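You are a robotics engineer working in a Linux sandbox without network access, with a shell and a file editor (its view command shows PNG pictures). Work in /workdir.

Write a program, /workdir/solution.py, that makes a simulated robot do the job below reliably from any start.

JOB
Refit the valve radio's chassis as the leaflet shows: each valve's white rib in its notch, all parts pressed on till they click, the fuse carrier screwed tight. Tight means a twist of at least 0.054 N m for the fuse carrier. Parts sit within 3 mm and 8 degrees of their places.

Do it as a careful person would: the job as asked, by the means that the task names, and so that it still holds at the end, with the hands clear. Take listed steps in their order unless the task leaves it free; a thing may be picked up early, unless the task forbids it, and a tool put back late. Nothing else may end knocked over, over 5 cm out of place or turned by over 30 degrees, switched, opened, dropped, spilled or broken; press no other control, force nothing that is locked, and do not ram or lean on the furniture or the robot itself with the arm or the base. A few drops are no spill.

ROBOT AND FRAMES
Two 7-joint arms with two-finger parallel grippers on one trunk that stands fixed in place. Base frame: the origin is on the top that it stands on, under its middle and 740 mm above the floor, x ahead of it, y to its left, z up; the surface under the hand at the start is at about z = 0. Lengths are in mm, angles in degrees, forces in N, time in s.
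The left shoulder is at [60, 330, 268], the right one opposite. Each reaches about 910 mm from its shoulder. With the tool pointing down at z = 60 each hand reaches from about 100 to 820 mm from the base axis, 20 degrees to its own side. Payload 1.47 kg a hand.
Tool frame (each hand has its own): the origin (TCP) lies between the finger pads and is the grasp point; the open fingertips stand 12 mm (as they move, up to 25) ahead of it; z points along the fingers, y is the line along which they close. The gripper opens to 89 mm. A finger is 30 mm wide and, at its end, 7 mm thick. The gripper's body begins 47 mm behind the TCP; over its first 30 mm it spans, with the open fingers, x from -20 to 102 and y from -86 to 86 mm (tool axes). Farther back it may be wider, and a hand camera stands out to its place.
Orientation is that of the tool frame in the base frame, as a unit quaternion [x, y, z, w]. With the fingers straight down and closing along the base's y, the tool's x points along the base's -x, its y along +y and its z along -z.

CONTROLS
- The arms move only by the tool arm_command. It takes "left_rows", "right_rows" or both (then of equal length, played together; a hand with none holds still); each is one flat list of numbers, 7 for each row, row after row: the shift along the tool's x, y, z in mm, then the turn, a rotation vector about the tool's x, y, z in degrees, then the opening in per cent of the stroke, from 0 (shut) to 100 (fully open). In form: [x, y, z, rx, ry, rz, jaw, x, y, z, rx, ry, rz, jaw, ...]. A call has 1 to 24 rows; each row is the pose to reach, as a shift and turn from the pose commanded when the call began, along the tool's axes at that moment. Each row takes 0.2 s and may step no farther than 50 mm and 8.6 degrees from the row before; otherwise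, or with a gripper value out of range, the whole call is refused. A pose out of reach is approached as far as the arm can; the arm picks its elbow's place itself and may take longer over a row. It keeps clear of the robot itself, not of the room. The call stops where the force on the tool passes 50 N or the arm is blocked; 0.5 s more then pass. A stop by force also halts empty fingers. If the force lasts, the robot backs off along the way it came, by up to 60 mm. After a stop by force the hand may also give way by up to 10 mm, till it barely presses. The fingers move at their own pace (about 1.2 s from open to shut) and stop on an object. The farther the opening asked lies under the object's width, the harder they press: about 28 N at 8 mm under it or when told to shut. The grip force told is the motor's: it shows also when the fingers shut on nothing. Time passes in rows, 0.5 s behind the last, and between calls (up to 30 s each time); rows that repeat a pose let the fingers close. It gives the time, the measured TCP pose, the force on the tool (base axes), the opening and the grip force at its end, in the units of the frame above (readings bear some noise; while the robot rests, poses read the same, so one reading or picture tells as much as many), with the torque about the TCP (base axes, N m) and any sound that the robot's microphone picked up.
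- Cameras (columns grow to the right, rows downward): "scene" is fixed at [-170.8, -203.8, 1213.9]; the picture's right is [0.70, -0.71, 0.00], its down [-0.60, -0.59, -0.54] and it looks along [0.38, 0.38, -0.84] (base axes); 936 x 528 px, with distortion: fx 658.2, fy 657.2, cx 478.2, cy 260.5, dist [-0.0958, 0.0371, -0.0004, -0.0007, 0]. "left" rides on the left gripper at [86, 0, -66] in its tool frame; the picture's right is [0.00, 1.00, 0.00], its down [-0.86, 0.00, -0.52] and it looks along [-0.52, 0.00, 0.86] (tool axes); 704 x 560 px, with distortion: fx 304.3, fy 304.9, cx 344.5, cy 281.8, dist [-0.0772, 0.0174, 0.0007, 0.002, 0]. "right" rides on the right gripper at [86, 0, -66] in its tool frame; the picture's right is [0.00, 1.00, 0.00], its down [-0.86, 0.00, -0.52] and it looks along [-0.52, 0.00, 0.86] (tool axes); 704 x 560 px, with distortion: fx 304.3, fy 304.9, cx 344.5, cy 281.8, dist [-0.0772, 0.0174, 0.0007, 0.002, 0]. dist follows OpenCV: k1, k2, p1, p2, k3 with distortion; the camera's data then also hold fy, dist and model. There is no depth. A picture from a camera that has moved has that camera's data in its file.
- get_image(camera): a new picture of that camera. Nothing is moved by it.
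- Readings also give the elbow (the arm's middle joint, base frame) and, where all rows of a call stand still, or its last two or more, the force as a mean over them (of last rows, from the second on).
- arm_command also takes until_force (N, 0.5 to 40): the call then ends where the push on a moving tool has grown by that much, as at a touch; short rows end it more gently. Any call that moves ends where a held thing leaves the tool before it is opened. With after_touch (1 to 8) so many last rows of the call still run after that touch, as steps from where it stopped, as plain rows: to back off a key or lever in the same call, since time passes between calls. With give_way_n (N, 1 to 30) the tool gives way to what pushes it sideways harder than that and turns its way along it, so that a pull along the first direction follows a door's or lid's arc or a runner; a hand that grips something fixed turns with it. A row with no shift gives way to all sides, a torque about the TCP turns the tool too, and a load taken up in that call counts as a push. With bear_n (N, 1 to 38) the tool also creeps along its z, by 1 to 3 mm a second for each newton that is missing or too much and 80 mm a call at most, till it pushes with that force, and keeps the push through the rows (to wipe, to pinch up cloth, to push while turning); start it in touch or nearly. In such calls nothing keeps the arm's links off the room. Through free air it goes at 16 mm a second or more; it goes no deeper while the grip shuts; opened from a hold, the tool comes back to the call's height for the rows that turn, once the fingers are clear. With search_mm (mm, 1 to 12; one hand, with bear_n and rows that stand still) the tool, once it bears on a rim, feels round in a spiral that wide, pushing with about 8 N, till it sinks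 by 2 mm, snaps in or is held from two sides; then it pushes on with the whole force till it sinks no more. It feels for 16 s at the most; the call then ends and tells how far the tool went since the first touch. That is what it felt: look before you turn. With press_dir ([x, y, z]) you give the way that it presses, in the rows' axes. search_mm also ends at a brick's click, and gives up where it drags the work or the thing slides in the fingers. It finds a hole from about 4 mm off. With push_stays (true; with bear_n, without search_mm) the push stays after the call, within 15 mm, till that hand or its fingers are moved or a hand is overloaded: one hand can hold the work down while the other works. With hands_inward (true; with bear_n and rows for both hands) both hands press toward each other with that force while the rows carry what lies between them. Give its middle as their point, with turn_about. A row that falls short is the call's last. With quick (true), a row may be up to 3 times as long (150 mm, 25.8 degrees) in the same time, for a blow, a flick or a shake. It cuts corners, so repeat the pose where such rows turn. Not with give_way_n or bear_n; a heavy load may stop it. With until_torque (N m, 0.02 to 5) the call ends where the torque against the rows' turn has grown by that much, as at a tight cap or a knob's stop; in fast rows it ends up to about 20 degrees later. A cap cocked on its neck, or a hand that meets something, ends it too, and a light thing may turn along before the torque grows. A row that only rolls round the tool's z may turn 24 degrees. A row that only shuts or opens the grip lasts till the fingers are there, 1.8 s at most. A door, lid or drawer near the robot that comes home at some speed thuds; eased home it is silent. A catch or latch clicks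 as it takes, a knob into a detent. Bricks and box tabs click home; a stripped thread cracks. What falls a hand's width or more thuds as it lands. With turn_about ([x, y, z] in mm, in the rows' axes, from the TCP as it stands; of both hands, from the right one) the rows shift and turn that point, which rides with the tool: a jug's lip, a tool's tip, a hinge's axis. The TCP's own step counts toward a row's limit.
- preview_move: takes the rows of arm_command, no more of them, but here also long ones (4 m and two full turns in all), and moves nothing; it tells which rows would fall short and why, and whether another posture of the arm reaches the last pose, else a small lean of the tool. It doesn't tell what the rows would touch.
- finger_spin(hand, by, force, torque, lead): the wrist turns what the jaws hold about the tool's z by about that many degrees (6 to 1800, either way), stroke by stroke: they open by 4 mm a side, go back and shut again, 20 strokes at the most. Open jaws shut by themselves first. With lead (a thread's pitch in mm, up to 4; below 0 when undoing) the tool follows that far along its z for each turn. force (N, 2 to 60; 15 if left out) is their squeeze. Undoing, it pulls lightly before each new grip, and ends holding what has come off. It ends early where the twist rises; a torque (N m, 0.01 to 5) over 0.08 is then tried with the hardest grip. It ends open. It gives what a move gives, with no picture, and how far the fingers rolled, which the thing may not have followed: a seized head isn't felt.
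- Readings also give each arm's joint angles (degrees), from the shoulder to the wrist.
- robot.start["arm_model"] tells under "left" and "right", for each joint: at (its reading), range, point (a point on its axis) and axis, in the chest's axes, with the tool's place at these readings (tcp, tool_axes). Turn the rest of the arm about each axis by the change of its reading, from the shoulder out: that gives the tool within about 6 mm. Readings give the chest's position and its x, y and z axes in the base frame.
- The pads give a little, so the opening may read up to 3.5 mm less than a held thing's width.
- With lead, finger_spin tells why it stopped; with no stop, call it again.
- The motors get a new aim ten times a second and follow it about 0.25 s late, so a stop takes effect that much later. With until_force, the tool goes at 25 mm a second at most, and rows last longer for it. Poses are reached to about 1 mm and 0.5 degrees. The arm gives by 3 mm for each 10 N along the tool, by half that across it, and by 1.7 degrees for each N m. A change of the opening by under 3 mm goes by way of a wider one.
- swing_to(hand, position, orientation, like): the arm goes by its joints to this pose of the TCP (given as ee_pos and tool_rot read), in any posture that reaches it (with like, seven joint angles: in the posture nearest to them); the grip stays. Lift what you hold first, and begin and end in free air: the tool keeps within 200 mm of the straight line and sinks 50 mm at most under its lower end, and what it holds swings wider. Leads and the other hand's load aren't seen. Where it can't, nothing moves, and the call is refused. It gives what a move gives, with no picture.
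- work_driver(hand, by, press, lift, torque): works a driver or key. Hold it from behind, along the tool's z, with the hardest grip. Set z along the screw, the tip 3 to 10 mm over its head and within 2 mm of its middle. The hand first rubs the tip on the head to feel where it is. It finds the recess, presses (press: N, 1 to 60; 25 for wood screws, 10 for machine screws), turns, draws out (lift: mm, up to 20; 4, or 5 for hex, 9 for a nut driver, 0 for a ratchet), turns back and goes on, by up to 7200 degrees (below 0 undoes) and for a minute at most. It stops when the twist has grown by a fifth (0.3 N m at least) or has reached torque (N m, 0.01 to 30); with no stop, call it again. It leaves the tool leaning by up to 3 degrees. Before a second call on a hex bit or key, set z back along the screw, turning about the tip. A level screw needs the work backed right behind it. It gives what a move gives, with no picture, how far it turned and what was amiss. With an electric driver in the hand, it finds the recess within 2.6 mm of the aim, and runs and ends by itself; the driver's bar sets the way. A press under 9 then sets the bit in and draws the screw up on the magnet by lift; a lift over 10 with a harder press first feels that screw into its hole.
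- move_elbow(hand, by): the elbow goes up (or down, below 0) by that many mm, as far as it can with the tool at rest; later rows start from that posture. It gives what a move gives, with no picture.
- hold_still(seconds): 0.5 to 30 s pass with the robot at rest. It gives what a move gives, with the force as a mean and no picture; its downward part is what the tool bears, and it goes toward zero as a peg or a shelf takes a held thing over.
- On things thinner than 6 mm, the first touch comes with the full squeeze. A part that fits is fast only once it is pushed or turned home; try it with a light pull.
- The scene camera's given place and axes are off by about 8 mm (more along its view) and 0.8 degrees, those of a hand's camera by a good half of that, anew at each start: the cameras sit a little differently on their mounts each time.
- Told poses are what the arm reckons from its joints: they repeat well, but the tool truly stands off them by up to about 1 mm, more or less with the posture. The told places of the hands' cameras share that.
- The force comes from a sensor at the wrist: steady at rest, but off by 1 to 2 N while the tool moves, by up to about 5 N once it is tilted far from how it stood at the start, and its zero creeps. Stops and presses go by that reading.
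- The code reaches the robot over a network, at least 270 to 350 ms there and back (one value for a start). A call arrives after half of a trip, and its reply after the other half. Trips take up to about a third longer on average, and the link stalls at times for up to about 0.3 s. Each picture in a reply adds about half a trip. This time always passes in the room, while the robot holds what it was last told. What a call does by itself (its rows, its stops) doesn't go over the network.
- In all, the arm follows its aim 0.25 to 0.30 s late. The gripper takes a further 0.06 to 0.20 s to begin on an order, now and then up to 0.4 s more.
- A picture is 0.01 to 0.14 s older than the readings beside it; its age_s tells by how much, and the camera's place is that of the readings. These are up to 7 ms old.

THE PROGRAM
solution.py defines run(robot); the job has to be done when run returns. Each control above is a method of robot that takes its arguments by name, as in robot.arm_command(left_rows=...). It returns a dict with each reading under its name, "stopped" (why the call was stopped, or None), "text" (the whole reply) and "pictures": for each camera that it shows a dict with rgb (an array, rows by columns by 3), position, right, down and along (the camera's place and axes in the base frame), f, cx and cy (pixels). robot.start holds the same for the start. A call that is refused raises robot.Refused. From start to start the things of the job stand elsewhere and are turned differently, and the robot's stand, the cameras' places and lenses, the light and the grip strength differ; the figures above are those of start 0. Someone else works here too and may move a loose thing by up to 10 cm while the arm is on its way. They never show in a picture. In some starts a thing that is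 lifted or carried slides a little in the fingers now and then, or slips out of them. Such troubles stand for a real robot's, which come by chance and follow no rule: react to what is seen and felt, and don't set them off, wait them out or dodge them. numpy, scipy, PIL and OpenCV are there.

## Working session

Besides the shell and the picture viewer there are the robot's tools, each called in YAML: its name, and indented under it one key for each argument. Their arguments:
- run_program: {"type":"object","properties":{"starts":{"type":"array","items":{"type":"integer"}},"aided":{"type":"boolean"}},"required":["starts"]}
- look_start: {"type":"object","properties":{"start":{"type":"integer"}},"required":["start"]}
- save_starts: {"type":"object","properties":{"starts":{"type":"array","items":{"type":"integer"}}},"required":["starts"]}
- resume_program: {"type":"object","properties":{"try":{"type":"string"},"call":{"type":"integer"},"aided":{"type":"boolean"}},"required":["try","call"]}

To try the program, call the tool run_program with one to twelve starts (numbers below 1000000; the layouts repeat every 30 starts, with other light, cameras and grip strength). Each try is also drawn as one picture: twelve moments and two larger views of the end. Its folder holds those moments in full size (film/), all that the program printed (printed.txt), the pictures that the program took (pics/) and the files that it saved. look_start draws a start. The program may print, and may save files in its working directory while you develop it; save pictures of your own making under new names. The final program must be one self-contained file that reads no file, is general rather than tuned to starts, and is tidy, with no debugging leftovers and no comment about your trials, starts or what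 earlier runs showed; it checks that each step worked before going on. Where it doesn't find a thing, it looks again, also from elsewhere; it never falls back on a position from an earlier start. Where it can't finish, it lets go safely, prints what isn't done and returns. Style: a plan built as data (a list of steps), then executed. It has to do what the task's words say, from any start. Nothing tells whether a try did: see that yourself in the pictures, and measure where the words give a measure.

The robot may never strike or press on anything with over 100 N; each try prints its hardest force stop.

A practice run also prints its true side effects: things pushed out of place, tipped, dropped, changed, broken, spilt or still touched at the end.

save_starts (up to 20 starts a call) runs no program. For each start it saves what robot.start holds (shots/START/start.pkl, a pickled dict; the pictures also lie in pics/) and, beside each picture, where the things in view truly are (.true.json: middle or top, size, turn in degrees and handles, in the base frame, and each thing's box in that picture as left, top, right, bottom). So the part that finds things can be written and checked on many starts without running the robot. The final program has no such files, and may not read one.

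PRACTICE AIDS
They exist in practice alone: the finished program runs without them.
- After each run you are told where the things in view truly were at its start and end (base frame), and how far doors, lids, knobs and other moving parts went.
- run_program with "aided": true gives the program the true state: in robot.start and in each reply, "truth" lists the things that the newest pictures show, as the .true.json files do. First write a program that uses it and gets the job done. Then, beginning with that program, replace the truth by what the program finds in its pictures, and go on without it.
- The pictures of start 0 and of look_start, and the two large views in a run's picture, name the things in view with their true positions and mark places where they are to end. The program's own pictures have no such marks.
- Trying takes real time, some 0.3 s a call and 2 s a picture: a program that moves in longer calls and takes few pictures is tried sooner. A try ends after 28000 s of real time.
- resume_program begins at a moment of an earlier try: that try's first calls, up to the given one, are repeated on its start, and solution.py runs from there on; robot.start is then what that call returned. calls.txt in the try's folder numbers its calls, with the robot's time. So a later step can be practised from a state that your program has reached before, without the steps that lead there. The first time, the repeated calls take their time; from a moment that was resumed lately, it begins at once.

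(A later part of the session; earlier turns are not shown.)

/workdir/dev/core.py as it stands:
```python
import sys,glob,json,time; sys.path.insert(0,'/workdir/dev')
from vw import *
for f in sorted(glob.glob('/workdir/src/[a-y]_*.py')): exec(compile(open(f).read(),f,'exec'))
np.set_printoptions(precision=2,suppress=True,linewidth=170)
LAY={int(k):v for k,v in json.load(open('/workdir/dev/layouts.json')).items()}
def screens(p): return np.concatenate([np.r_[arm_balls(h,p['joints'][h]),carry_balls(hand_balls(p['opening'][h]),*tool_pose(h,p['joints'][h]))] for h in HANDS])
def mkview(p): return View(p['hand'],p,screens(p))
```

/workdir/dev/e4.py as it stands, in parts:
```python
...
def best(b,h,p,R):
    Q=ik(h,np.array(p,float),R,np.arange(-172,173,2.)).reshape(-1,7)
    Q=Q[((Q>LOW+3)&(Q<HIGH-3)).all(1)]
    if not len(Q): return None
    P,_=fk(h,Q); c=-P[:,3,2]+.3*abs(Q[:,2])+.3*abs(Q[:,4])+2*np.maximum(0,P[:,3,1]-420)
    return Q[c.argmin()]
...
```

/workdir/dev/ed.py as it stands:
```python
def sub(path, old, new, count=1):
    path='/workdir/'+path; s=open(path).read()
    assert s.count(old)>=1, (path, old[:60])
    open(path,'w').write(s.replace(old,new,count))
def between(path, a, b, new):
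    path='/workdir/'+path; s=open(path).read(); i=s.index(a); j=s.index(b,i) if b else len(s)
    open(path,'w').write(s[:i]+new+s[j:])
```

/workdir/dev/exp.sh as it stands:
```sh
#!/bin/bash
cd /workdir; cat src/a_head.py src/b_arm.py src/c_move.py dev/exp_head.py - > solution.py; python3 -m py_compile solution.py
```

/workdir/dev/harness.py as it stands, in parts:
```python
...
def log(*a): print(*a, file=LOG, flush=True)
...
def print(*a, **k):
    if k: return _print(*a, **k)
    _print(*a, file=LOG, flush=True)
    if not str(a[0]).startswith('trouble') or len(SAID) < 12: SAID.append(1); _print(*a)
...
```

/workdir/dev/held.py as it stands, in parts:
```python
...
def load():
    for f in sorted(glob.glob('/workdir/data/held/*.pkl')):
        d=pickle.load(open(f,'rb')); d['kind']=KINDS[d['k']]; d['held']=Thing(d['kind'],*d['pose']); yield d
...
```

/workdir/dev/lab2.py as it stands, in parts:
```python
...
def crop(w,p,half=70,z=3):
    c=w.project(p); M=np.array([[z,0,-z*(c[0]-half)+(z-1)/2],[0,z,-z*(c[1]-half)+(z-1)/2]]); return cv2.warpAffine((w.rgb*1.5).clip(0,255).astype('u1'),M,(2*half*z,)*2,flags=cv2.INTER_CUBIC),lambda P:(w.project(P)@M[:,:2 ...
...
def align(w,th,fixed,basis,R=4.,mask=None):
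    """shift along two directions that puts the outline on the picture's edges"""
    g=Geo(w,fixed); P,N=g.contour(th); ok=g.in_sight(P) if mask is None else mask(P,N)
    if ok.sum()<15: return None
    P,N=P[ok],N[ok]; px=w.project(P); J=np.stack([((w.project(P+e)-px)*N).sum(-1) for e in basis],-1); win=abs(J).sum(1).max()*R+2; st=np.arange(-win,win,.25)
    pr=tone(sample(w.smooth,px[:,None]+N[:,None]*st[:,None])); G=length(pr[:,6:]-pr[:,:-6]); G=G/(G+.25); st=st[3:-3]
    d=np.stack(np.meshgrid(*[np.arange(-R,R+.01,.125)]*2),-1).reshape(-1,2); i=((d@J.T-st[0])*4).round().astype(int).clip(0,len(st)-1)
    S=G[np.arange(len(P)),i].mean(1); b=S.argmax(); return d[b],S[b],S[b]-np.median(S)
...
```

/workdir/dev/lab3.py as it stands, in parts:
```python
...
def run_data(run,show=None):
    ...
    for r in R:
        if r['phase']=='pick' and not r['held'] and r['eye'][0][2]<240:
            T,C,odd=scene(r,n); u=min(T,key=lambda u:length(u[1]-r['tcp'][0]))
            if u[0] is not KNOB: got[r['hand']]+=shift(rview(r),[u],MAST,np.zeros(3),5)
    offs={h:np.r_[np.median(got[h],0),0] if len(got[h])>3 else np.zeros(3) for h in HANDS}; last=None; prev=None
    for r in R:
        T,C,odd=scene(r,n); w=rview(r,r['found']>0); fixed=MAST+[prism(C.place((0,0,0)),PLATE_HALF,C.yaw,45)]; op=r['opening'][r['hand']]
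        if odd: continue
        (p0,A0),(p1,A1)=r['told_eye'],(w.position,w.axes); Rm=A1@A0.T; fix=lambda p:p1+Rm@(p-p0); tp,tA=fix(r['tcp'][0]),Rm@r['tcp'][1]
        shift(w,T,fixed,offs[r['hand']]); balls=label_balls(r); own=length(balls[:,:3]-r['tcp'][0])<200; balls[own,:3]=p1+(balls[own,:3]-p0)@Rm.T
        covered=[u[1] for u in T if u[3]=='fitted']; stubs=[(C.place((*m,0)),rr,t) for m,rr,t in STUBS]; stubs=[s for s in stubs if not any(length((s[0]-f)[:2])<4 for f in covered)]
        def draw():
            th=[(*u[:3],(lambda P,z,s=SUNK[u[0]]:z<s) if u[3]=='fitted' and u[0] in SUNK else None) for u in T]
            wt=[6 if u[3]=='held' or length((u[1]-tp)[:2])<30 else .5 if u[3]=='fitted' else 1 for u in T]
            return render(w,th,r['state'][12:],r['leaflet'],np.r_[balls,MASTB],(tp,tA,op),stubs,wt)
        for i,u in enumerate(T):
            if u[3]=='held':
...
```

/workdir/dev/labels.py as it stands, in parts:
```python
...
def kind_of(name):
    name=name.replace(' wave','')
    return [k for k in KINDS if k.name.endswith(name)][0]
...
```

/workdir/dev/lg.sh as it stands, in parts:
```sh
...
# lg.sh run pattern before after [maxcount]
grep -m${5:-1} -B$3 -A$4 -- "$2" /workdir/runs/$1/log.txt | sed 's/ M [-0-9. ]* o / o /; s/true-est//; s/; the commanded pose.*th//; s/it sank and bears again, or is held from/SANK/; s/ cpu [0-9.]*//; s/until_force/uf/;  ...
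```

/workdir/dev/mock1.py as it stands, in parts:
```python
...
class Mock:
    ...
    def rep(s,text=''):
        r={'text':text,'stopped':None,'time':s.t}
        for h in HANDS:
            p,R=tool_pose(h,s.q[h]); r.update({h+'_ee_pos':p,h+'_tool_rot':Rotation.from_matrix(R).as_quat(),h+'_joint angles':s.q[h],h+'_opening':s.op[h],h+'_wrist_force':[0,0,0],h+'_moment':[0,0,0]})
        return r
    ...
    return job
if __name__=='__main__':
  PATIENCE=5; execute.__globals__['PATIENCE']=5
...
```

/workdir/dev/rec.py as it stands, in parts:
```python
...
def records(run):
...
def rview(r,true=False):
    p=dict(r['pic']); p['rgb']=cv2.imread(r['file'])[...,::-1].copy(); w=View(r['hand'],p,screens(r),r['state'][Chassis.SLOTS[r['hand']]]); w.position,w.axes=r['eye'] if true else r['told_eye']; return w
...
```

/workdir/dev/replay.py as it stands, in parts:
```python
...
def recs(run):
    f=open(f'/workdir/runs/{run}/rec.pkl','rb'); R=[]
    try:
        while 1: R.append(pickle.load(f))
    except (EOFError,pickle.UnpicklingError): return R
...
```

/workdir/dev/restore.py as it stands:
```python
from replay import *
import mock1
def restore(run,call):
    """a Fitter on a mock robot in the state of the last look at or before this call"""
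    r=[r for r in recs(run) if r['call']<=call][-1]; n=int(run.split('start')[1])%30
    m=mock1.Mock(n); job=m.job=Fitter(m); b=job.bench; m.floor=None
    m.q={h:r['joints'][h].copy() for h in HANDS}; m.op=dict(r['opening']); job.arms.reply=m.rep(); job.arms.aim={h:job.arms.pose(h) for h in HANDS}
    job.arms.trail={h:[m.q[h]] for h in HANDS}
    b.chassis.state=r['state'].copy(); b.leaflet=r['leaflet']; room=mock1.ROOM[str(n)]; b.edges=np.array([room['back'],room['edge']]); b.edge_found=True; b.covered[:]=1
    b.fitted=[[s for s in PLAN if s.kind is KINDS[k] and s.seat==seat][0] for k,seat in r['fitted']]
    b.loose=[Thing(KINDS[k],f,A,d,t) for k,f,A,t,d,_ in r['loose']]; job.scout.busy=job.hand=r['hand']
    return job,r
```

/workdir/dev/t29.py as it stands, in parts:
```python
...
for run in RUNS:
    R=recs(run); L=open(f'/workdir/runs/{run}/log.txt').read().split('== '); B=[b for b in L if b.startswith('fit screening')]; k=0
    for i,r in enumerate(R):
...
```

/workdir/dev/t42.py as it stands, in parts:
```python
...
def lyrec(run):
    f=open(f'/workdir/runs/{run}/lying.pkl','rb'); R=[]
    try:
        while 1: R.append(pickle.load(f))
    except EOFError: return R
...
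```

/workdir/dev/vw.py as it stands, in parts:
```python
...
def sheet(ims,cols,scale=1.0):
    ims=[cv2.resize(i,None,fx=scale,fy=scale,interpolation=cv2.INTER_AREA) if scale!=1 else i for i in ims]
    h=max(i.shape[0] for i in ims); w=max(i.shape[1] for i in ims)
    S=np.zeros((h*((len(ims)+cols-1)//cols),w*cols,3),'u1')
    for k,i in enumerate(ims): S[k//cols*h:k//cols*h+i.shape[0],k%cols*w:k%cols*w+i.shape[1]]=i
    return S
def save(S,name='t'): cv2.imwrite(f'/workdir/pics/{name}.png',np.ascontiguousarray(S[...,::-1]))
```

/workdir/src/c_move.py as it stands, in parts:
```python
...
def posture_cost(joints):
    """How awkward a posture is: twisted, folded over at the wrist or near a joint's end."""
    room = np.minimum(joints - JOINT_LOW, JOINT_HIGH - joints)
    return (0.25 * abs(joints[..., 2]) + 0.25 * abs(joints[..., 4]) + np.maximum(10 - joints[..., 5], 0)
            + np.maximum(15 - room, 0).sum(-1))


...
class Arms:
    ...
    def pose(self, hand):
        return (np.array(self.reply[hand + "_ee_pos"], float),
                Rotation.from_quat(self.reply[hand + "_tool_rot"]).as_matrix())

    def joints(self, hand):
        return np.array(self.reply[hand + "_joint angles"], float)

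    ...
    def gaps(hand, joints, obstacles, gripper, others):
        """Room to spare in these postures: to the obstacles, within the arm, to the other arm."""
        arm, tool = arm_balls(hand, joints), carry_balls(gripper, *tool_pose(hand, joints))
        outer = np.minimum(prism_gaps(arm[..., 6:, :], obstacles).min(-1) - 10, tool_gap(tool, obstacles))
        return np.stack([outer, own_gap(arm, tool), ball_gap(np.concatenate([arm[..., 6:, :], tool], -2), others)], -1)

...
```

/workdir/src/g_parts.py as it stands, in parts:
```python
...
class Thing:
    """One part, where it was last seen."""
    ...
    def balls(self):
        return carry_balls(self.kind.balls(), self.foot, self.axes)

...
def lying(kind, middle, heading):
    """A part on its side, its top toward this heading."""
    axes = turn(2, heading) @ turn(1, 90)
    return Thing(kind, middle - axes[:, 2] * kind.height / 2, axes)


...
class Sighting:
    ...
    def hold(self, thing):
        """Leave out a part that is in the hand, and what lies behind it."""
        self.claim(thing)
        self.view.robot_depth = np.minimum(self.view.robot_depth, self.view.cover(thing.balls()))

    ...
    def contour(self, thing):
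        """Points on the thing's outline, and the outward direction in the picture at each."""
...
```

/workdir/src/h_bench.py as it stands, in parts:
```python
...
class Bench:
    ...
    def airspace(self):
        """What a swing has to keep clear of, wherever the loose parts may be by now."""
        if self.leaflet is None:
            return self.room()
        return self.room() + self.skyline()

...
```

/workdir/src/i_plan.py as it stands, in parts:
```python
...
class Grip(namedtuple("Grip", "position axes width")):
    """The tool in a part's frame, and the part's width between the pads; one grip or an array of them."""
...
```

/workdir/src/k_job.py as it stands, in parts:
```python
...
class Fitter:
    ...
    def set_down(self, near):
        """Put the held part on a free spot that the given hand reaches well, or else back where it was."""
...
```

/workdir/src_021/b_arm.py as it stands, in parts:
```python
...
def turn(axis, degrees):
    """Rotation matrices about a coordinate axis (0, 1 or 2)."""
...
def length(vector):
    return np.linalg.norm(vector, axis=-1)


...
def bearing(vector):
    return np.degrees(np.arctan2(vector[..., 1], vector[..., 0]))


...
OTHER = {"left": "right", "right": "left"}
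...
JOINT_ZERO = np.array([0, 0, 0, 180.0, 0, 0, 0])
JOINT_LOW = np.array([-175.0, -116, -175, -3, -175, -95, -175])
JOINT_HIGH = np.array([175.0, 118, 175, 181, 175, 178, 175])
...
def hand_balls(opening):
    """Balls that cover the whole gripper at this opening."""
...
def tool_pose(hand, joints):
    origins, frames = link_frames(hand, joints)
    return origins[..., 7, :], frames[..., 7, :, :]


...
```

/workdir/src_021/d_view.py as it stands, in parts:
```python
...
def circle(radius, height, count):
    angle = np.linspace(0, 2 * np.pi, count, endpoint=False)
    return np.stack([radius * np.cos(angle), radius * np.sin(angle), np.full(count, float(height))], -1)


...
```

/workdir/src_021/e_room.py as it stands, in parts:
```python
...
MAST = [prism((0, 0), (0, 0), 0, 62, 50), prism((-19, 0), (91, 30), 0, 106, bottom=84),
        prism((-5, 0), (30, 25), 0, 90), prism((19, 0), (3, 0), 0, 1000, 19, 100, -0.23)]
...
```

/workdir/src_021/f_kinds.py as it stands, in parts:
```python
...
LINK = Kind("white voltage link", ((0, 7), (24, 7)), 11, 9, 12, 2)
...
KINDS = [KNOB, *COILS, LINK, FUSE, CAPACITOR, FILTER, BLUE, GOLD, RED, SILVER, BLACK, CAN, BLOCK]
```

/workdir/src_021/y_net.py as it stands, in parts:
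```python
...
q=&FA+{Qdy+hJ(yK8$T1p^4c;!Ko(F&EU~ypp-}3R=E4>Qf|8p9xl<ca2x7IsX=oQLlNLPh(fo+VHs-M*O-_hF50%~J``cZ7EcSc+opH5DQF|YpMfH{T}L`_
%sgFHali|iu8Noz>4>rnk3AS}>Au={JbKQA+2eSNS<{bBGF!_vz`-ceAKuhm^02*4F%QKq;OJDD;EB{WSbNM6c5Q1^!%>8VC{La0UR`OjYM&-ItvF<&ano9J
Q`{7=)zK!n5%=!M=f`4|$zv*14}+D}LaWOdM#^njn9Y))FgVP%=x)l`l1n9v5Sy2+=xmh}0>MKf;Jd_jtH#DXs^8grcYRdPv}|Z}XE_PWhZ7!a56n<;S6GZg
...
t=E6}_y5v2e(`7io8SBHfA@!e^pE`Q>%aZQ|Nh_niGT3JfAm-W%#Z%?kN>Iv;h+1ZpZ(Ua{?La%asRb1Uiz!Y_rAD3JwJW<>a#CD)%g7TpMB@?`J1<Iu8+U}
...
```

```bash
cd /workdir; for r in 181 187 189 193; do echo == $r; grep -v "^   REFUSED\|hardest" runs/023_start$r/log.txt >/dev/null; cat runs/023_start$r/log.txt | sed 's/hardest press.*//; s/ M [-0-9. ]* o / o /' | uniq -c | awk '{a[NR]=$0} END{for(i=1;i<=NR;i++) if(a[i]~/REFUSED/){for(j=i-2;j<=i+1;j++) if(!(j in p)){print a[j]; p[j]=1}}}' | cut -c1-140 | head -40; done; python3 - <<'E'
import sys,pickle; sys.path.insert(0,'/workdir/dev')
from replay import *
for run,calls in (('023_start187',(421,)),('023_start189',(381,))):
    M=pickle.load(open(f'/workdir/runs/{run}/moves.pkl','rb')); R=recs(run)
    for m in M:
        if m[0] in calls: print(run,m[0],m[1],m[5],m[4][0],m[4][1][:,2],[r['joints'][OTHER[m[1]]] for r in R if r['call']<m[0]][-1])
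E
```

```text
== 181
      1    179 arm_c l 389.8  [ 212.4 -180.2  207.4] F [-0.2 -0.6 -0.4] o 38.8 20.0  
      1    180 swing l 394.9  [203.2  25.9 249.3] F [ 0.1 -0.3 -0.5] o 38.8 19.9  
      1    REFUSED swing_to it found no way there; nothing moved
      1    182 swing l 400.4  [204.0  25.8 449.3] F [ 0.0  0.3 -0.6] o 38.8 20.2  
      1    REFUSED swing_to it found no way there; nothing moved
      1    184 swing l 404.6  [202.5 -20.7 409.5] F [0.2 0.4 0.1] o 38.8 19.7  
      1    REFUSED swing_to it found no way there; nothing moved
      1    186 swing l 409.2  [224.5  72.6 458.5] F [ 0.1 -0.2 -0.6] o 38.8 19.5  
      1    REFUSED swing_to it found no way there; nothing moved
      1    188 swing l 413.1  [235.4  23.2 406.8] F [-0.4 -0.2  0.3] o 38.8 20.3  
      1    REFUSED swing_to it found no way there; nothing moved
      1    190 swing l 417.1  [239.2 116.2 472.2] F [-0.5 -0.2 -0.1] o 38.8 20.2  
      1    REFUSED swing_to it found no way there; nothing moved
      1    192 swing l 420.6  [536.0 571.1 207.7] F [ 0.3 -0.3 -0.2] o 38.4 19.8  
      1 == set down
      1    320 swing l 697.5  [353.7 329.6 322.2] F [-0.1  1.3  0.0] o 28.4 19.9  
      1    REFUSED swing_to it found no way there; nothing moved
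      1    322 swing l 700.0  [432.0 167.3 421.3] F [-0.1  1.0 -0.1] o 28.4 20.1  
      1 == set down
      1    482 swing l 1042.5  [422.6 510.4 219.9] F [ 0.0  1.0 -0.4] o 32.4 19.6  
      2    REFUSED swing_to it found no way there; nothing moved
      1    485 swing l 1046.3  [593.1 468.7 402.4] F [ 0.0  0.8 -0.5] o 32.4 19.8  
== 187
      1    421 arm_c r 905.5  [ 306.3 -147.5  162.2] F [1.5 0.2 0.8] o 32.5 27.9  
      1 == set down
      7    REFUSED swing_to it found no way there; nothing moved
      1    429 swing r 910.2  [ 354.1 -242.9  162.9] F [1.7 0.3 0.1] o 32.5 27.9  
     30    REFUSED swing_to it found no way there; nothing moved
      1    460 swing r 924.8  [ 425.1 -243.2  222.6] F [ 1.8  0.5 -0.2] o 32.5 28.3  
      1    REFUSED swing_to it found no way there; nothing moved
      1    462 swing r 926.7  [ 432.6 -374.1  222.8] F [ 1.5 -0.3 -0.6] o 32.5 27.9  
      2    REFUSED swing_to it found no way there; nothing moved
      1    465 swing r 929.0  [ 395.3 -499.7  222.5] F [ 1.0 -1.0 -1.3] o 32.5 28.0  
      1    REFUSED swing_to it found no way there; nothing moved
      1    467 swing r 931.2  [ 433.6 -373.8  222.7] F [ 1.6 -0.5 -0.8] o 32.5 27.6  
      2    REFUSED swing_to it found no way there; nothing moved
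      1    470 swing r 933.8  [ 395.2 -499.4  222.2] F [ 1.5 -1.0 -1.2] o 32.5 27.5  
      1    REFUSED swing_to it found no way there; nothing moved
      1    472 swing r 935.9  [ 395.6 -498.9  311.9] F [ 1.3 -0.7 -1.4] o 32.5 28.1  
      1    REFUSED swing_to it found no way there; nothing moved
      1    474 swing r 939.6  [ 306.2 -147.7  162.1] F [2.0 0.3 0.1] o 32.5 27.9  
     15    REFUSED swing_to it found no way there; nothing moved
      1    490 swing r 947.2  [ 354.5 -243.0  161.8] F [ 2.0  0.4 -0.2] o 32.5 28.2  
      1    REFUSED swing_to it found no way there; nothing moved
      1    492 swing r 949.3  [ 424.7 -242.9  222.9] F [ 1.6  0.2 -0.2] o 32.5 27.8  
      7    REFUSED swing_to it found no way there; nothing moved
      1    500 swing r 953.8  [ 353.5 -242.9  161.7] F [1.6 0.3 0.0] o 32.5 27.4  
      1    REFUSED swing_to it found no way there; nothing moved
      1    502 swing r 955.7  [ 306.4 -146.9  162.2] F [2.0 0.3 0.0] o 32.5 28.0  
      1    REFUSED swing_to it found no way there; nothing moved
      1    504 swing r 957.6  [228.8 -73.5 162.3] F [2.1 0.8 1.0] o 32.5 27.5  
     14    REFUSED swing_to it found no way there; nothing moved
      1    519 swing r 965.9  [308.8   2.9 520.2] F [3.2 1.2 1.5] o 32.5 27.9  
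      5    REFUSED swing_to it found no way there; nothing moved
      1    525 swing r 970.3  [ 306.2 -147.8  161.4] F [1.7 0.4 0.4] o 32.5 28.3  
     17    REFUSED swing_to it found no way there; nothing moved
      1    543 swing r 979.6  [ 424.3 -243.4  222.9] F [1.2 0.5 0.1] o 32.5 27.6  
      1    REFUSED swing_to it found no way there; nothing moved
      1    545 swing r 981.8  [ 373.6 -123.3  224.2] F [2.0 0.8 0.6] o 32.5 27.9  
     18    REFUSED swing_to it found no way there; nothing moved
      1 trouble: there is no free spot for the silver valve
      1 == set down
      6    REFUSED swing_to it found no way there; nothing moved
== 189
      1    381 arm_c l 831.3  [157.7 111.1 168.0] F [1.1 0.0 0.5] o 37.7 27.9  
      1 == set down
      8    REFUSED swing_to it found no way there; nothing moved
      1    390 swing l 837.7  [393.4  13.4 485.6] F [ 2.1 -0.4  0.8] o 37.7 27.9  
      4    REFUSED swing_to it found no way there; nothing moved
      1    395 swing l 840.9  [481.7 146.1 485.6] F [ 1.5 -0.3 -0.3] o 37.7 27.5  
      3    REFUSED swing_to it found no way there; nothing moved
      1    399 swing l 843.7  [519.5 301.7 485.7] F [1.5 0.1 0.1] o 37.7 27.7  
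      3    REFUSED swing_to it found no way there; nothing moved
      1    403 swing l 846.4  [502.1 460.2 485.8] F [ 1.5 -0.2 -0.6] o 37.7 27.9  
     11    REFUSED swing_to it found no way there; nothing moved
      1    415 swing l 853.2  [519.7 300.2 485.0] F [ 1.1 -0.3  0.0] o 37.7 28.0  
      1    REFUSED swing_to it found no way there; nothing moved
      1    417 swing l 855.2  [502.1 459.2 485.1] F [ 1.3  0.2 -1.0] o 37.7 28.4  
      3    REFUSED swing_to it found no way there; nothing moved
      1    421 swing l 858.1  [519.9 300.0 485.1] F [ 1.4  0.0 -0.6] o 37.7 28.3  
      1    REFUSED swing_to it found no way there; nothing moved
      1    423 swing l 860.2  [481.7 144.1 485.5] F [ 1.8  0.3 -0.4] o 37.7 27.9  
      1    REFUSED swing_to it found no way there; nothing moved
      1    425 swing l 862.8  [502.2 459.7 484.7] F [ 1.3 -0.3 -0.8] o 37.7 28.0  
      1    REFUSED swing_to it found no way there; nothing moved
      1    427 swing l 865.8  [519.9 301.4 485.0] F [ 1.4  0.1 -0.1] o 37.7 27.8  
      1    REFUSED swing_to it found no way there; nothing moved
      1    429 swing l 867.8  [481.9 144.4 485.1] F [ 1.8 -0.2 -0.1] o 37.7 27.5  
      4    REFUSED swing_to it found no way there; nothing moved
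      1    434 swing l 871.4  [392.7  12.0 485.9] F [ 1.5 -0.4  0.3] o 37.7 27.5  
      1    REFUSED swing_to it found no way there; nothing moved
      1    436 swing l 874.7  [519.7 300.0 485.7] F [ 1.6  0.0 -0.5] o 37.7 27.6  
      2    REFUSED swing_to it found no way there; nothing moved
      1    439 swing l 878.9  [500.9 459.5 486.2] F [ 1.2  0.3 -1.0] o 37.7 28.1  
      3    REFUSED swing_to it found no way there; nothing moved
      1    443 swing l 882.6  [482.0 145.9 485.2] F [ 1.3 -0.2  0.0] o 37.7 28.2  
      1    REFUSED swing_to it found no way there; nothing moved
      1    445 swing l 884.9  [520.3 302.4 484.5] F [ 1.4 -0.1 -0.2] o 37.7 28.3  
      4    REFUSED swing_to it found no way there; nothing moved
      1    450 swing l 888.9  [502.5 460.1 484.6] F [ 1.0  0.2 -0.9] o 37.7 28.2  
      3    REFUSED swing_to it found no way there; nothing moved
      1    454 swing l 892.7  [521.3 302.0 483.8] F [ 1.3 -0.2 -0.4] o 37.7 28.1  
      1    REFUSED swing_to it found no way there; nothing moved
      1    456 swing l 894.6  [520.1 301.9 485.3] F [ 1.3 -0.2 -0.1] o 37.7 27.4  
== 193
      1 == set down
      1    551 swing l 1145.1  [541.9 450.5 360.4] F [ 0.9 -0.4  0.1] o 28.8 28.2  
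      1    REFUSED swing_to it found no way there; nothing moved
      1    553 swing l 1146.8  [541.7 450.7 450.2] F [ 0.4 -0.3  0.3] o 28.8 28.2  
      1    REFUSED swing_to it found no way there; nothing moved
      1    555 swing l 1148.6  [481.6 390.5 500.8] F [ 0.8 -0.6  0.9] o 28.8 27.6  
      1    REFUSED swing_to it found no way there; nothing moved
      1    557 swing l 1150.5  [434.3 532.3 500.3] F [ 0.5 -0.4  0.2] o 28.8 28.2  
      1    REFUSED swing_to it found no way there; nothing moved
      1    559 swing l 1153.0  [479.3 491.9 397.7] F [ 0.1 -0.1  0.0] o 28.8 27.6  
      1    REFUSED swing_to it found no way there; nothing moved
      1    561 swing l 1154.8  [479.7 491.5 487.6] F [ 0.5 -0.3  0.0] o 28.8 27.2  
      2    REFUSED swing_to it found no way there; nothing moved
      1    564 swing l 1157.1  [509.6 337.7 487.8] F [ 0.6 -0.4  0.0] o 28.8 27.9  
      1    REFUSED swing_to it found no way there; nothing moved
      1    566 swing l 1158.9  [485.5 183.0 486.9] F [0.5 0.0 0.0] o 28.8 27.2  
      3    REFUSED swing_to it found no way there; nothing moved
      1    570 swing l 1161.7  [509.9 339.9 487.8] F [0.6 0.1 0.3] o 28.8 28.4  
      2    REFUSED swing_to it found no way there; nothing moved
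      1    573 swing l 1164.0  [479.0 491.5 487.1] F [ 0.6 -0.3  0.2] o 28.8 27.9  
      5    REFUSED swing_to it found no way there; nothing moved
      1    579 swing l 1169.4  [ 299.9 -134.8  168.2] F [ 0.8 -0.1  0.1] o 28.8 27.6  
023_start187 421 right [  12.9  -43.4    6.3  172.7 -118.4  -11.2  115.1] [ 306.3 -147.5  162.2] [ 0.63  0.32 -0.71] [-43.7 -20.1  -0.9 110.   -0.5  90.  -99.6]
023_start189 381 left [  31.2  -36.5    1.2  163.7 -141.3  -39.5  101.7] [157.7 111.1 168. ] [ 0.06 -0.49 -0.87] [-75.5 -20.    0.5 110.1   0.1  89.9  56.5]
```

```bash
cd /workdir/dev; cat > t43.py <<'E'
"""which swings were refused: replay a set_down against the log"""
from restore import *
import re
def go(run,call,limit=150):
    M=pickle.load(open(f'/workdir/runs/{run}/moves.pkl','rb')); m=[m for m in M if m[0]==call][0]; job,r=restore(run,call); hand=m[1]; mock=job.robot
    L=open(f'/workdir/runs/{run}/log.txt').read().split('\n'); i=[i for i,l in enumerate(L) if l.startswith('   %d arm_c'%call)][0]
    op=float(re.search(r' o ([\d.]+)',L[i]).group(1)); name=[l for l in L[:i] if l.startswith('== pick')][-1]; kind=[k for k in KINDS if k.name in name][0]
    th=min([t for t in job.bench.loose if t.kind is kind],key=lambda t:length((t.middle-m[4][0])[:2])); job.bench.loose.remove(th)
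    p,R=[x for x in M if x[0]<call][-1][4]; grip=Grip((p-th.foot)@th.axes,th.axes.T@R,2*kind.radius)
    mock.q[hand]=m[5]; mock.op[hand]=op; job.arms.reply=mock.rep(); job.arms.aim[hand]=job.arms.pose(hand); job.hand=hand; job.hold(th,grip); job.arms.trail[hand]=[m[5]]
    seq=[None if 'REFUSED' in l else np.array(re.search(r'\[([^\]]*)\]',l).group(1).split(),float) for l in L[i+1:] if 'REFUSED' in l or ' swing ' in l][:limit]; out=[]
    class Done(Exception): pass
    def swing_to(hand,position,orientation,like):
        if not seq: raise Done
        e=seq.pop(0); q0=mock.q[hand].copy(); like=np.array(like); way=q0+np.linspace(0,1,40)[:,None]*(like-q0)
        g=job.arms.gaps(hand,way,job.bench.airspace(),hand_balls(op),job.arms.balls(OTHER[hand])); tr=tool_pose(hand,way)[0]
        print('REF' if e is None else 'ok ' if length(e-position)<8 else '???',q0.round(),like.round(),np.round(position),'gaps',g.min(0).round(),'sink %.0f'%(min(tr[0,2],tr[-1,2])-tr[:,2].min()))
        if e is None: raise mock.Refused
        if length(e-position)>8: raise Done
        mock.q[hand]=like; return mock.rep()
    mock.swing_to=swing_to
    try: job.set_down(hand)
    except (Done,Trouble): pass
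np.set_printoptions(formatter={'float':lambda x:'%.0f'%x})
go('023_start187',421,45); print(); go('023_start189',381,30)
E
python3 t43.py
```

```text
REF [13 -43 6 173 -118 -11 115] [-5 5 0 100 0 75 56] [563 -374 295] gaps [40 34 347] sink 0
REF [13 -43 6 173 -118 -11 115] [-11 5 0 100 0 75 36] [556 -426 295] gaps [40 34 347] sink 0
REF [13 -43 6 173 -118 -11 115] [-16 -7 6 97 -25 56 81] [600 -499 491] gaps [40 34 347] sink 0
REF [13 -43 6 173 -118 -11 115] [-5 -10 0 115 0 75 56] [486 -367 305] gaps [40 34 347] sink 0
REF [13 -43 6 173 -118 -11 115] [-11 -10 0 115 0 75 36] [480 -411 305] gaps [40 34 347] sink 0
REF [13 -43 6 173 -118 -11 115] [-16 14 -7 105 27 99 31] [456 -372 220] gaps [40 34 347] sink 0
REF [13 -43 6 173 -118 -11 115] [13 26 0 95 -12 102 -15] [462 -294 170] gaps [18 34 347] sink 0
ok  [13 -43 6 173 -118 -11 115] [-7 -43 6 173 -118 -11 115] [354 -243 162] gaps [40 34 347] sink 0
REF [-7 -43 6 173 -118 -11 115] [13 26 0 95 -12 102 -15] [462 -294 170] gaps [18 34 390] sink 0
REF [-7 -43 6 173 -118 -11 115] [9 10 -2 109 -16 103 -20] [402 -354 220] gaps [40 34 394] sink 0
REF [-7 -43 6 173 -118 -11 115] [8 -10 0 115 0 75 18] [484 -273 305] gaps [40 34 395] sink 0
REF [-7 -43 6 173 -118 -11 115] [13 5 0 100 0 75 -15] [553 -220 295] gaps [29 34 395] sink 0
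REF [-7 -43 6 173 -118 -11 115] [13 -10 0 115 0 75 -15] [477 -237 305] gaps [40 34 395] sink 0
REF [-7 -43 6 173 -118 -11 115] [4 -10 0 115 0 75 80] [487 -298 305] gaps [40 34 395] sink 0
REF [-7 -43 6 173 -118 -11 115] [4 -25 0 125 0 80 80] [410 -304 326] gaps [40 34 395] sink 0
REF [-7 -43 6 173 -118 -11 115] [10 -10 0 115 0 75 63] [481 -256 305] gaps [40 34 395] sink 0
REF [-7 -43 6 173 -118 -11 115] [10 -25 0 125 0 80 63] [405 -270 326] gaps [40 34 395] sink 0
REF [-7 -43 6 173 -118 -11 115] [16 -10 0 115 0 75 45] [472 -215 305] gaps [40 34 395] sink 0
REF [-7 -43 6 173 -118 -11 115] [16 -25 0 125 0 80 45] [398 -236 326] gaps [40 34 395] sink 0
REF [-7 -43 6 173 -118 -11 115] [-15 -19 10 111 -45 63 51] [523 -493 495] gaps [40 34 392] sink 0
REF [-7 -43 6 173 -118 -11 115] [0 -10 0 115 0 75 3] [488 -328 305] gaps [40 34 395] sink 0
REF [-7 -43 6 173 -118 -11 115] [-2 -10 0 115 0 75 31] [488 -342 305] gaps [40 34 395] sink 0
REF [-7 -43 6 173 -118 -11 115] [-2 5 0 100 0 75 31] [565 -344 295] gaps [23 34 394] sink 0
REF [-7 -43 6 173 -118 -11 115] [-2 -25 0 125 0 80 31] [410 -340 326] gaps [40 34 395] sink 0
REF [-7 -43 6 173 -118 -11 115] [0 -25 0 125 0 80 3] [411 -328 326] gaps [40 34 395] sink 0
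REF [-7 -43 6 173 -118 -11 115] [-9 -10 0 115 0 75 100] [483 -394 305] gaps [40 34 393] sink 0
REF [-7 -43 6 173 -118 -11 115] [-9 -25 0 125 0 80 100] [407 -382 326] gaps [40 34 393] sink 0
REF [-7 -43 6 173 -118 -11 115] [-9 5 0 100 0 75 100] [559 -405 295] gaps [40 34 393] sink 0
REF [-7 -43 6 173 -118 -11 115] [-10 -10 0 115 0 75 85] [481 -404 305] gaps [40 34 393] sink 0
REF [-7 -43 6 173 -118 -11 115] [-10 -25 0 125 0 80 85] [405 -391 326] gaps [40 34 393] sink 0
REF [-7 -43 6 173 -118 -11 115] [-10 5 0 100 0 75 85] [557 -418 295] gaps [40 34 393] sink 0
REF [-7 -43 6 173 -118 -11 115] [-30 -11 23 102 -41 63 61] [560 -502 493] gaps [40 34 389] sink 0
REF [-7 -43 6 173 -118 -11 115] [-29 4 20 117 3 104 5] [343 -364 220] gaps [40 34 391] sink 0
REF [-7 -43 6 173 -118 -11 115] [-19 5 0 100 0 75 40] [537 -495 295] gaps [40 34 392] sink 0
REF [-7 -43 6 173 -118 -11 115] [-19 -10 0 115 0 75 40] [464 -470 305] gaps [40 34 392] sink 0
REF [-7 -43 6 173 -118 -11 115] [-23 -10 0 115 0 75 15] [454 -497 305] gaps [40 34 391] sink 0
REF [-7 -43 6 173 -118 -11 115] [-19 -25 0 125 0 80 40] [391 -444 326] gaps [40 34 390] sink 0
REF [-7 -43 6 173 -118 -11 115] [45 -59 -47 156 5 61 100] [330 -223 260] gaps [40 34 395] sink 0
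ok  [-7 -43 6 173 -118 -11 115] [-26 -33 22 154 -121 -21 121] [424 -243 222] gaps [40 34 382] sink 0
REF [-26 -33 22 154 -121 -21 121] [48 -53 -60 165 2 48 90] [330 -224 170] gaps [42 99 382] sink 0
ok  [-26 -33 22 154 -121 -21 121] [-46 -33 22 154 -121 -21 121] [432 -372 222] gaps [100 99 378] sink 0
REF [-46 -33 22 154 -121 -21 121] [48 -53 -60 165 2 48 90] [330 -224 170] gaps [42 99 377] sink 0
REF [-46 -33 22 154 -121 -21 121] [45 -59 -47 156 5 61 100] [330 -223 260] gaps [100 99 376] sink 0
ok  [-46 -33 22 154 -121 -21 121] [-66 -33 22 154 -121 -21 121] [395 -497 222] gaps [62 99 376] sink 0
REF [-66 -33 22 154 -121 -21 121] [48 -53 -60 165 2 48 90] [330 -224 170] gaps [42 99 374] sink 0

REF [31 -36 1 164 -141 -40 102] [21 -25 0 125 0 80 52] [388 207 326] gaps [44 56 256] sink 0
REF [31 -36 1 164 -141 -40 102] [15 -25 0 125 0 80 28] [398 238 326] gaps [44 56 256] sink 0
REF [31 -36 1 164 -141 -40 102] [26 -25 0 125 0 80 77] [375 177 326] gaps [44 56 256] sink 0
REF [31 -36 1 164 -141 -40 102] [31 -25 0 125 0 80 102] [360 148 326] gaps [44 56 257] sink 0
REF [31 -36 1 164 -141 -40 102] [21 -10 0 115 0 75 52] [461 180 305] gaps [44 56 254] sink 0
REF [31 -36 1 164 -141 -40 102] [15 -10 0 115 0 75 28] [473 218 305] gaps [44 56 254] sink 0
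REF [31 -36 1 164 -141 -40 102] [12 -25 0 125 0 80 25] [402 254 326] gaps [44 56 258] sink 0
REF [31 -36 1 164 -141 -40 102] [13 -34 12 128 -117 -20 51] [393 13 484] gaps [44 56 240] sink 0
??? [31 -36 1 164 -141 -40 102] [22 -10 0 115 0 75 64] [457 171 305] gaps [44 56 255] sink 0
```

```bash
cd /workdir; python3 - <<'E'
import sys; sys.path.insert(0,'dev')
from ed import *
sub('src/b_arm.py','JOINT_LOW = np.array([-175.0, -116, -175, -3, -175, -95, -175])','JOINT_LOW = np.array([-175.0, -116, -175, -3, -175, 0, -175])      # the wrist is never folded over')
sub('src/c_move.py','''    """How awkward a posture is: twisted, folded over at the wrist or near a joint's end."""''','''    """How awkward a posture is: twisted, or near a joint's end."""''')
sub('src/c_move.py','''    return (0.25 * abs(joints[..., 2]) + 0.25 * abs(joints[..., 4]) + np.maximum(10 - joints[..., 5], 0)
            + np.maximum(15 - room, 0).sum(-1))''','''    return 0.25 * abs(joints[..., 2]) + 0.25 * abs(joints[..., 4]) + np.maximum(15 - room, 0).sum(-1)''')
E
cd dev; (python3 mock1.py $(seq 0 29) > /tmp/mock.txt 2>&1 &); cat > lab4.py <<'E'
"""the lying parts of the topple runs: tracks from the truth"""
from lab3 import *
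def lyrec(run):
    f=open(f'/workdir/runs/{run}/lying.pkl','rb'); R={}
    try:
        while 1: c,L,_=pickle.load(f); R[c]=L
    except EOFError: return R
def tracks(run):
    """each lying pose: kind, centre, yaw, tilt, first and last call, direction hint"""
    R=records(run); LR=lyrec(run); out=[]
    for r in R:
        for t in r['truth']:
            if 'chassis' in t['name'] or t['tilt']<=6: continue
            k=kind_of(t['name']); c=np.array(t['centre'],float)
            if r['held'] and KINDS[r['held'][0]] is k and length(Thing(k,*r['held'][1:]).middle-c)<40: continue
            own=[u for u in out if u['k'] is k and length(u['c']-c)<2.5]
            if own: own[0]['calls'].append(r['call']); own[0]['yaws'].append(t['yaw']); continue
            hint=[A[:,2] for i,f,A,s in LR.get(r['call'],[]) if KINDS[i] is k and length(f+A[:,2]*k.height/2-c)<8]
            out.append(dict(k=k,c=c,t=t,yaws=[t['yaw']],calls=[r['call']],hint=hint[0] if hint else None))
    return R,out
TRUNS=['022_start183','022_start195']+['023_start%d'%n for n in (181,185,187,189,193,206,209)]
if __name__=='__main__':
  ims=[]; allt={}
  for run in TRUNS:
    R,T=tracks(run); byc={r['call']:r for r in R}
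    for u in T:
        k,t=u['k'],u['t']; u['run']=run; u['id']=len(ims)
        A=max((turn(2,t['yaw']+s)@turn(1,t['tilt']) for s in (90,-90)),key=lambda A:A[:,2]@(u['hint'] if u['hint'] is not None else (1,0,0)))
        if k is LINK and u['hint'] is not None: A=turn(2,bearing(u['hint']))@turn(1,90)
        u['A']=A; best=None
        for c in u['calls']:
            r=byc[c]; loc=(u['c']-r['told_eye'][0])@r['told_eye'][1]; d=length(loc); down=-(u['c']-r['told_eye'][0])[2]/d
            sc=down*min(1.6,304/d)*(abs(loc[:2]/loc[2]).max()<.65)*(d>150)*(1 if loc[1]/loc[2]<.1 else .5)
            if best is None or sc>best[0]: best=sc,r
        w=rview(best[1]); s=304/length(u['c']-w.position); half=int(55*s); im,pr=crop(w,u['c'],half,1); im=cv2.resize(im,(140,140),interpolation=cv2.INTER_CUBIC); z=70/half
        a,b=(pr(np.array([u['c']+A[:,2]*(k.height/2+e) for e in (1,10)]))*z).round().astype(int); cv2.line(im,a,b,(0,255,0),2)
        cv2.putText(im,'%d %s %d n%d'%(u['id'],k.name.split()[-2][:3]+k.name.split()[-1][:3],t['tilt'],len(u['calls'])),(1,11),0,.38,(255,255,0),1); ims.append(im)
    allt[run]=[{**u,'k':KINDS.index(u['k'])} for u in T]
  pickle.dump(allt,open('tracks.pkl','wb')); print(len(ims)); save(sheet(ims[:80],10),'t'); save(sheet(ims[80:],10),'t2')
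E
python3 lab4.py
```

```text
107
```

View /workdir/pics/t.png

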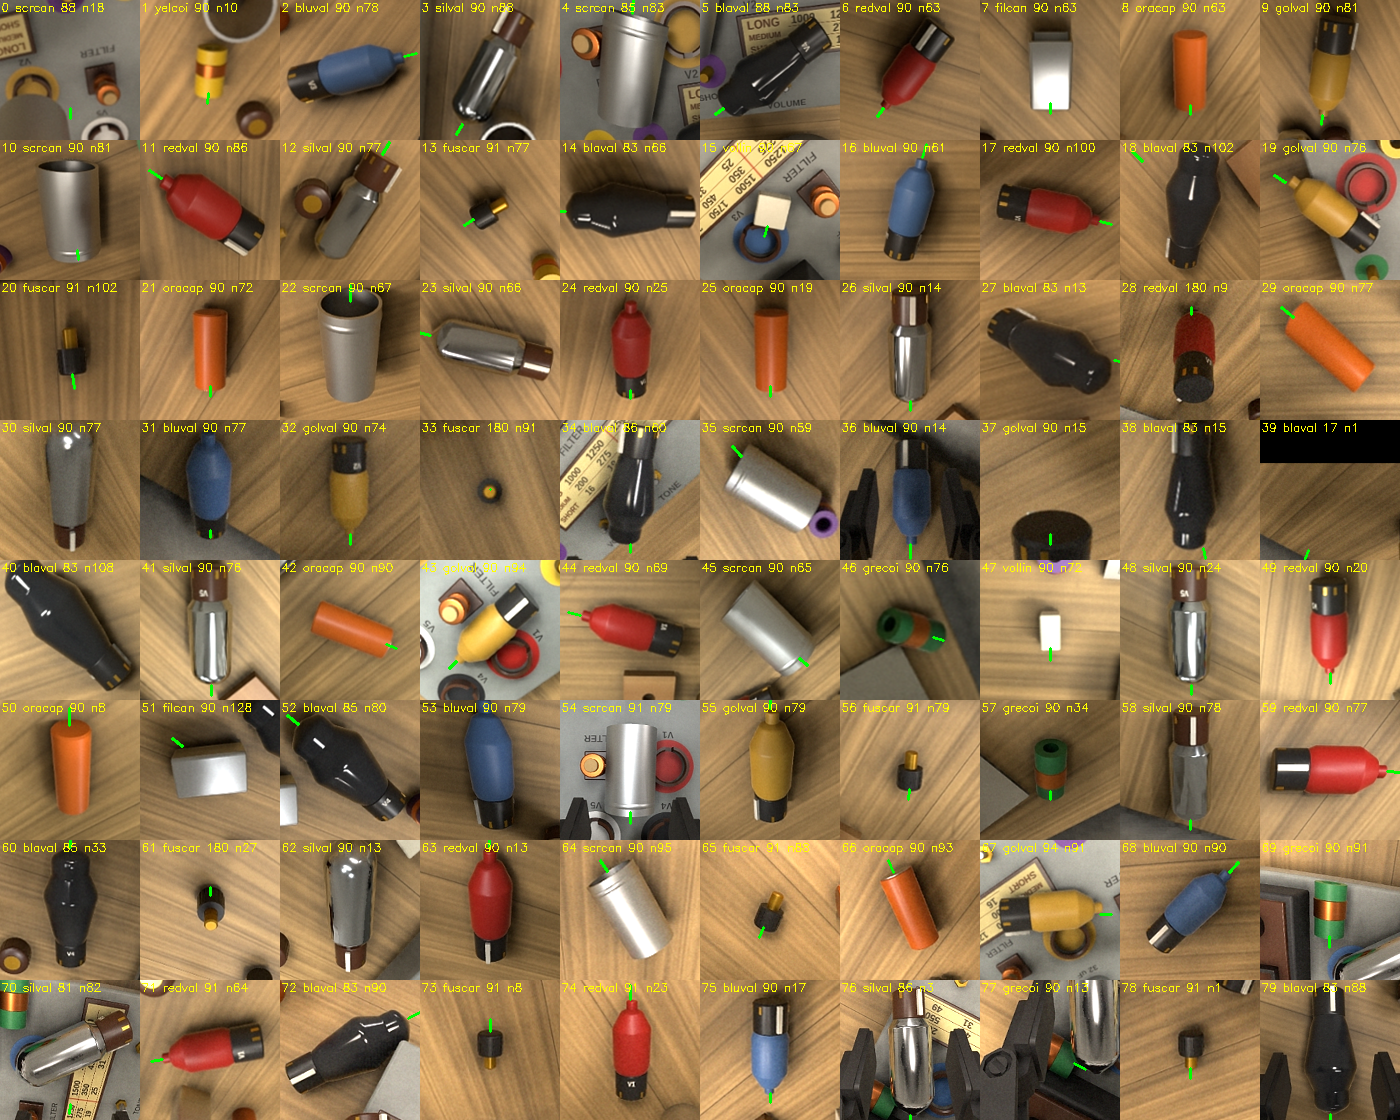

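View /workdir/pics/t2.png

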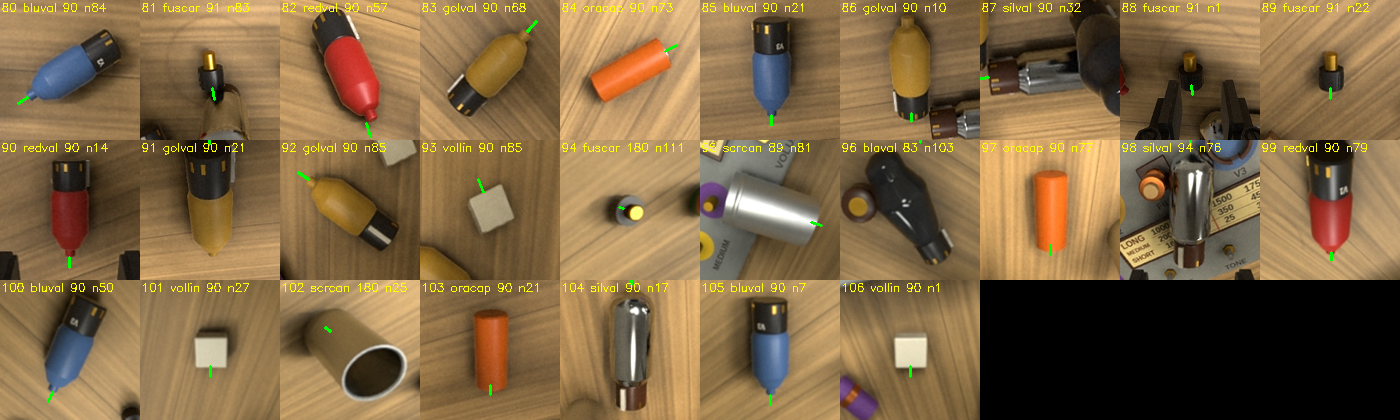

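```bash
cd /workdir/dev; cat > lab5.py <<'E'
"""refine the tracks' bearings by the pictures"""
from lab4 import *
allt=pickle.load(open('tracks.pkl','rb')); ims=[]
FLIP={24,31,86,87,95}; BAD={0,37,39,78,88,106}
for run,T in allt.items():
    R=records(run); byc={r['call']:r for r in R}
    for u in T:
        k=KINDS[u['k']]; t=u['t']; u['bad']=u['id'] in BAD
        b0=bearing(u['A'][:,2])+180*(u['id'] in FLIP); tilt=t['tilt']
        if tilt>150: u['A']=turn(2,t['yaw'])@turn(1,180); continue
        if k is LINK and t['foot_top_z'][1]-t['foot_top_z'][0]>20: u['A']=turn(2,t['yaw']); continue
        if u['id'] in(51,70,18,96) and u['hint'] is not None: pass
        u['A']=turn(2,b0)@turn(1,tilt)
        if u['bad'] or (abs(tilt-90)<1.5 and not k.breadth): continue
        def q(r):
            loc=(u['c']-r['told_eye'][0])@r['told_eye'][1]; d=length(loc); return -(u['c']-r['told_eye'][0])[2]/d*min(1.6,304/d)*(abs(loc[:2]/loc[2]).max()<.7)*(d>150)*(1 if loc[1]/loc[2]<.15 else .4)
        W=[rview(r) for r in sorted((byc[c] for c in u['calls']),key=lambda r:-q(r))[:5]]
        def score(b):
            A=turn(2,b)@turn(1,tilt); a=[align(w,Thing(k,u['c']-A[:,2]*k.height/2,A),MAST,XY,2) for w in W]; return np.mean([x[1] for x in a if x] or [0])
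        b=max(b0+np.arange(-84,85,6) if k is not LINK else b0+np.arange(-45,45,6),key=score); b=max(b+np.arange(-4,4.1,1),key=score); u['A']=A=turn(2,b)@turn(1,tilt)
        w=W[0]; s=304/length(u['c']-w.position); half=int(60*s); im,pr=crop(w,u['c'],half,1); im=cv2.resize(im,(160,160),interpolation=cv2.INTER_CUBIC); z=80/half
        P,_=Geo(w,MAST).contour(Thing(k,u['c']-A[:,2]*k.height/2,A))
        for p in (pr(P)*z).round().astype(int): cv2.circle(im,p,0,(0,255,0))
        cv2.line(im,*(pr(np.array([u['c']+A[:,2]*(k.height/2+e) for e in (1,10)]))*z).round().astype(int),(255,0,255),2)
        cv2.putText(im,'%d d%.0f'%(u['id'],b-b0),(1,11),0,.4,(255,255,0),1); ims.append(im)
pickle.dump(allt,open('tracks2.pkl','wb')); save(sheet(ims,8))
E
python3 lab5.py; cat /tmp/mock.txt
```

```text
0 20 cpu 8 sim 634 swings 60 l15 l30 l l45 l l l l l l l l l l l l l l l l
1 20 cpu 11 sim 669 swings 61 l l l l l30 l l l15 l l l l l30 l l53 <red> l l15 l l r30 r
2 20 cpu 10 sim 661 swings 60 r15 r r l15 l l15 l30 <fuse> l l15 l l l l l l15 l l l l l15 l
3 20 cpu 9 sim 678 swings 67 r l15 r l15 l l15 l30 <fuse> l l l l l l l15 l30 l l l l l15 r
4 20 cpu 8 sim 633 swings 57 l l l l l15 l15 l l l l l15 l15 l30 l30 l l15 l l l l
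5 20 cpu 9 sim 665 swings 61 l r15 l15 l15 l15 l15 l15 <fuse> l l l l l l l l l30 l15 l l15 l l
6 20 cpu 8 sim 650 swings 63 r r r15 l15 l15 l l l15 l l r30 r15 r r l l l30 l l l
7 20 cpu 10 sim 687 swings 68 r15 r15 r l l l15 l30 <fuse> r r r r r l l30 l l l l15 l15 l l15
8 20 cpu 7 sim 643 swings 59 l l l15 l30 l l l l l r r r r l l l l l l15 l
```

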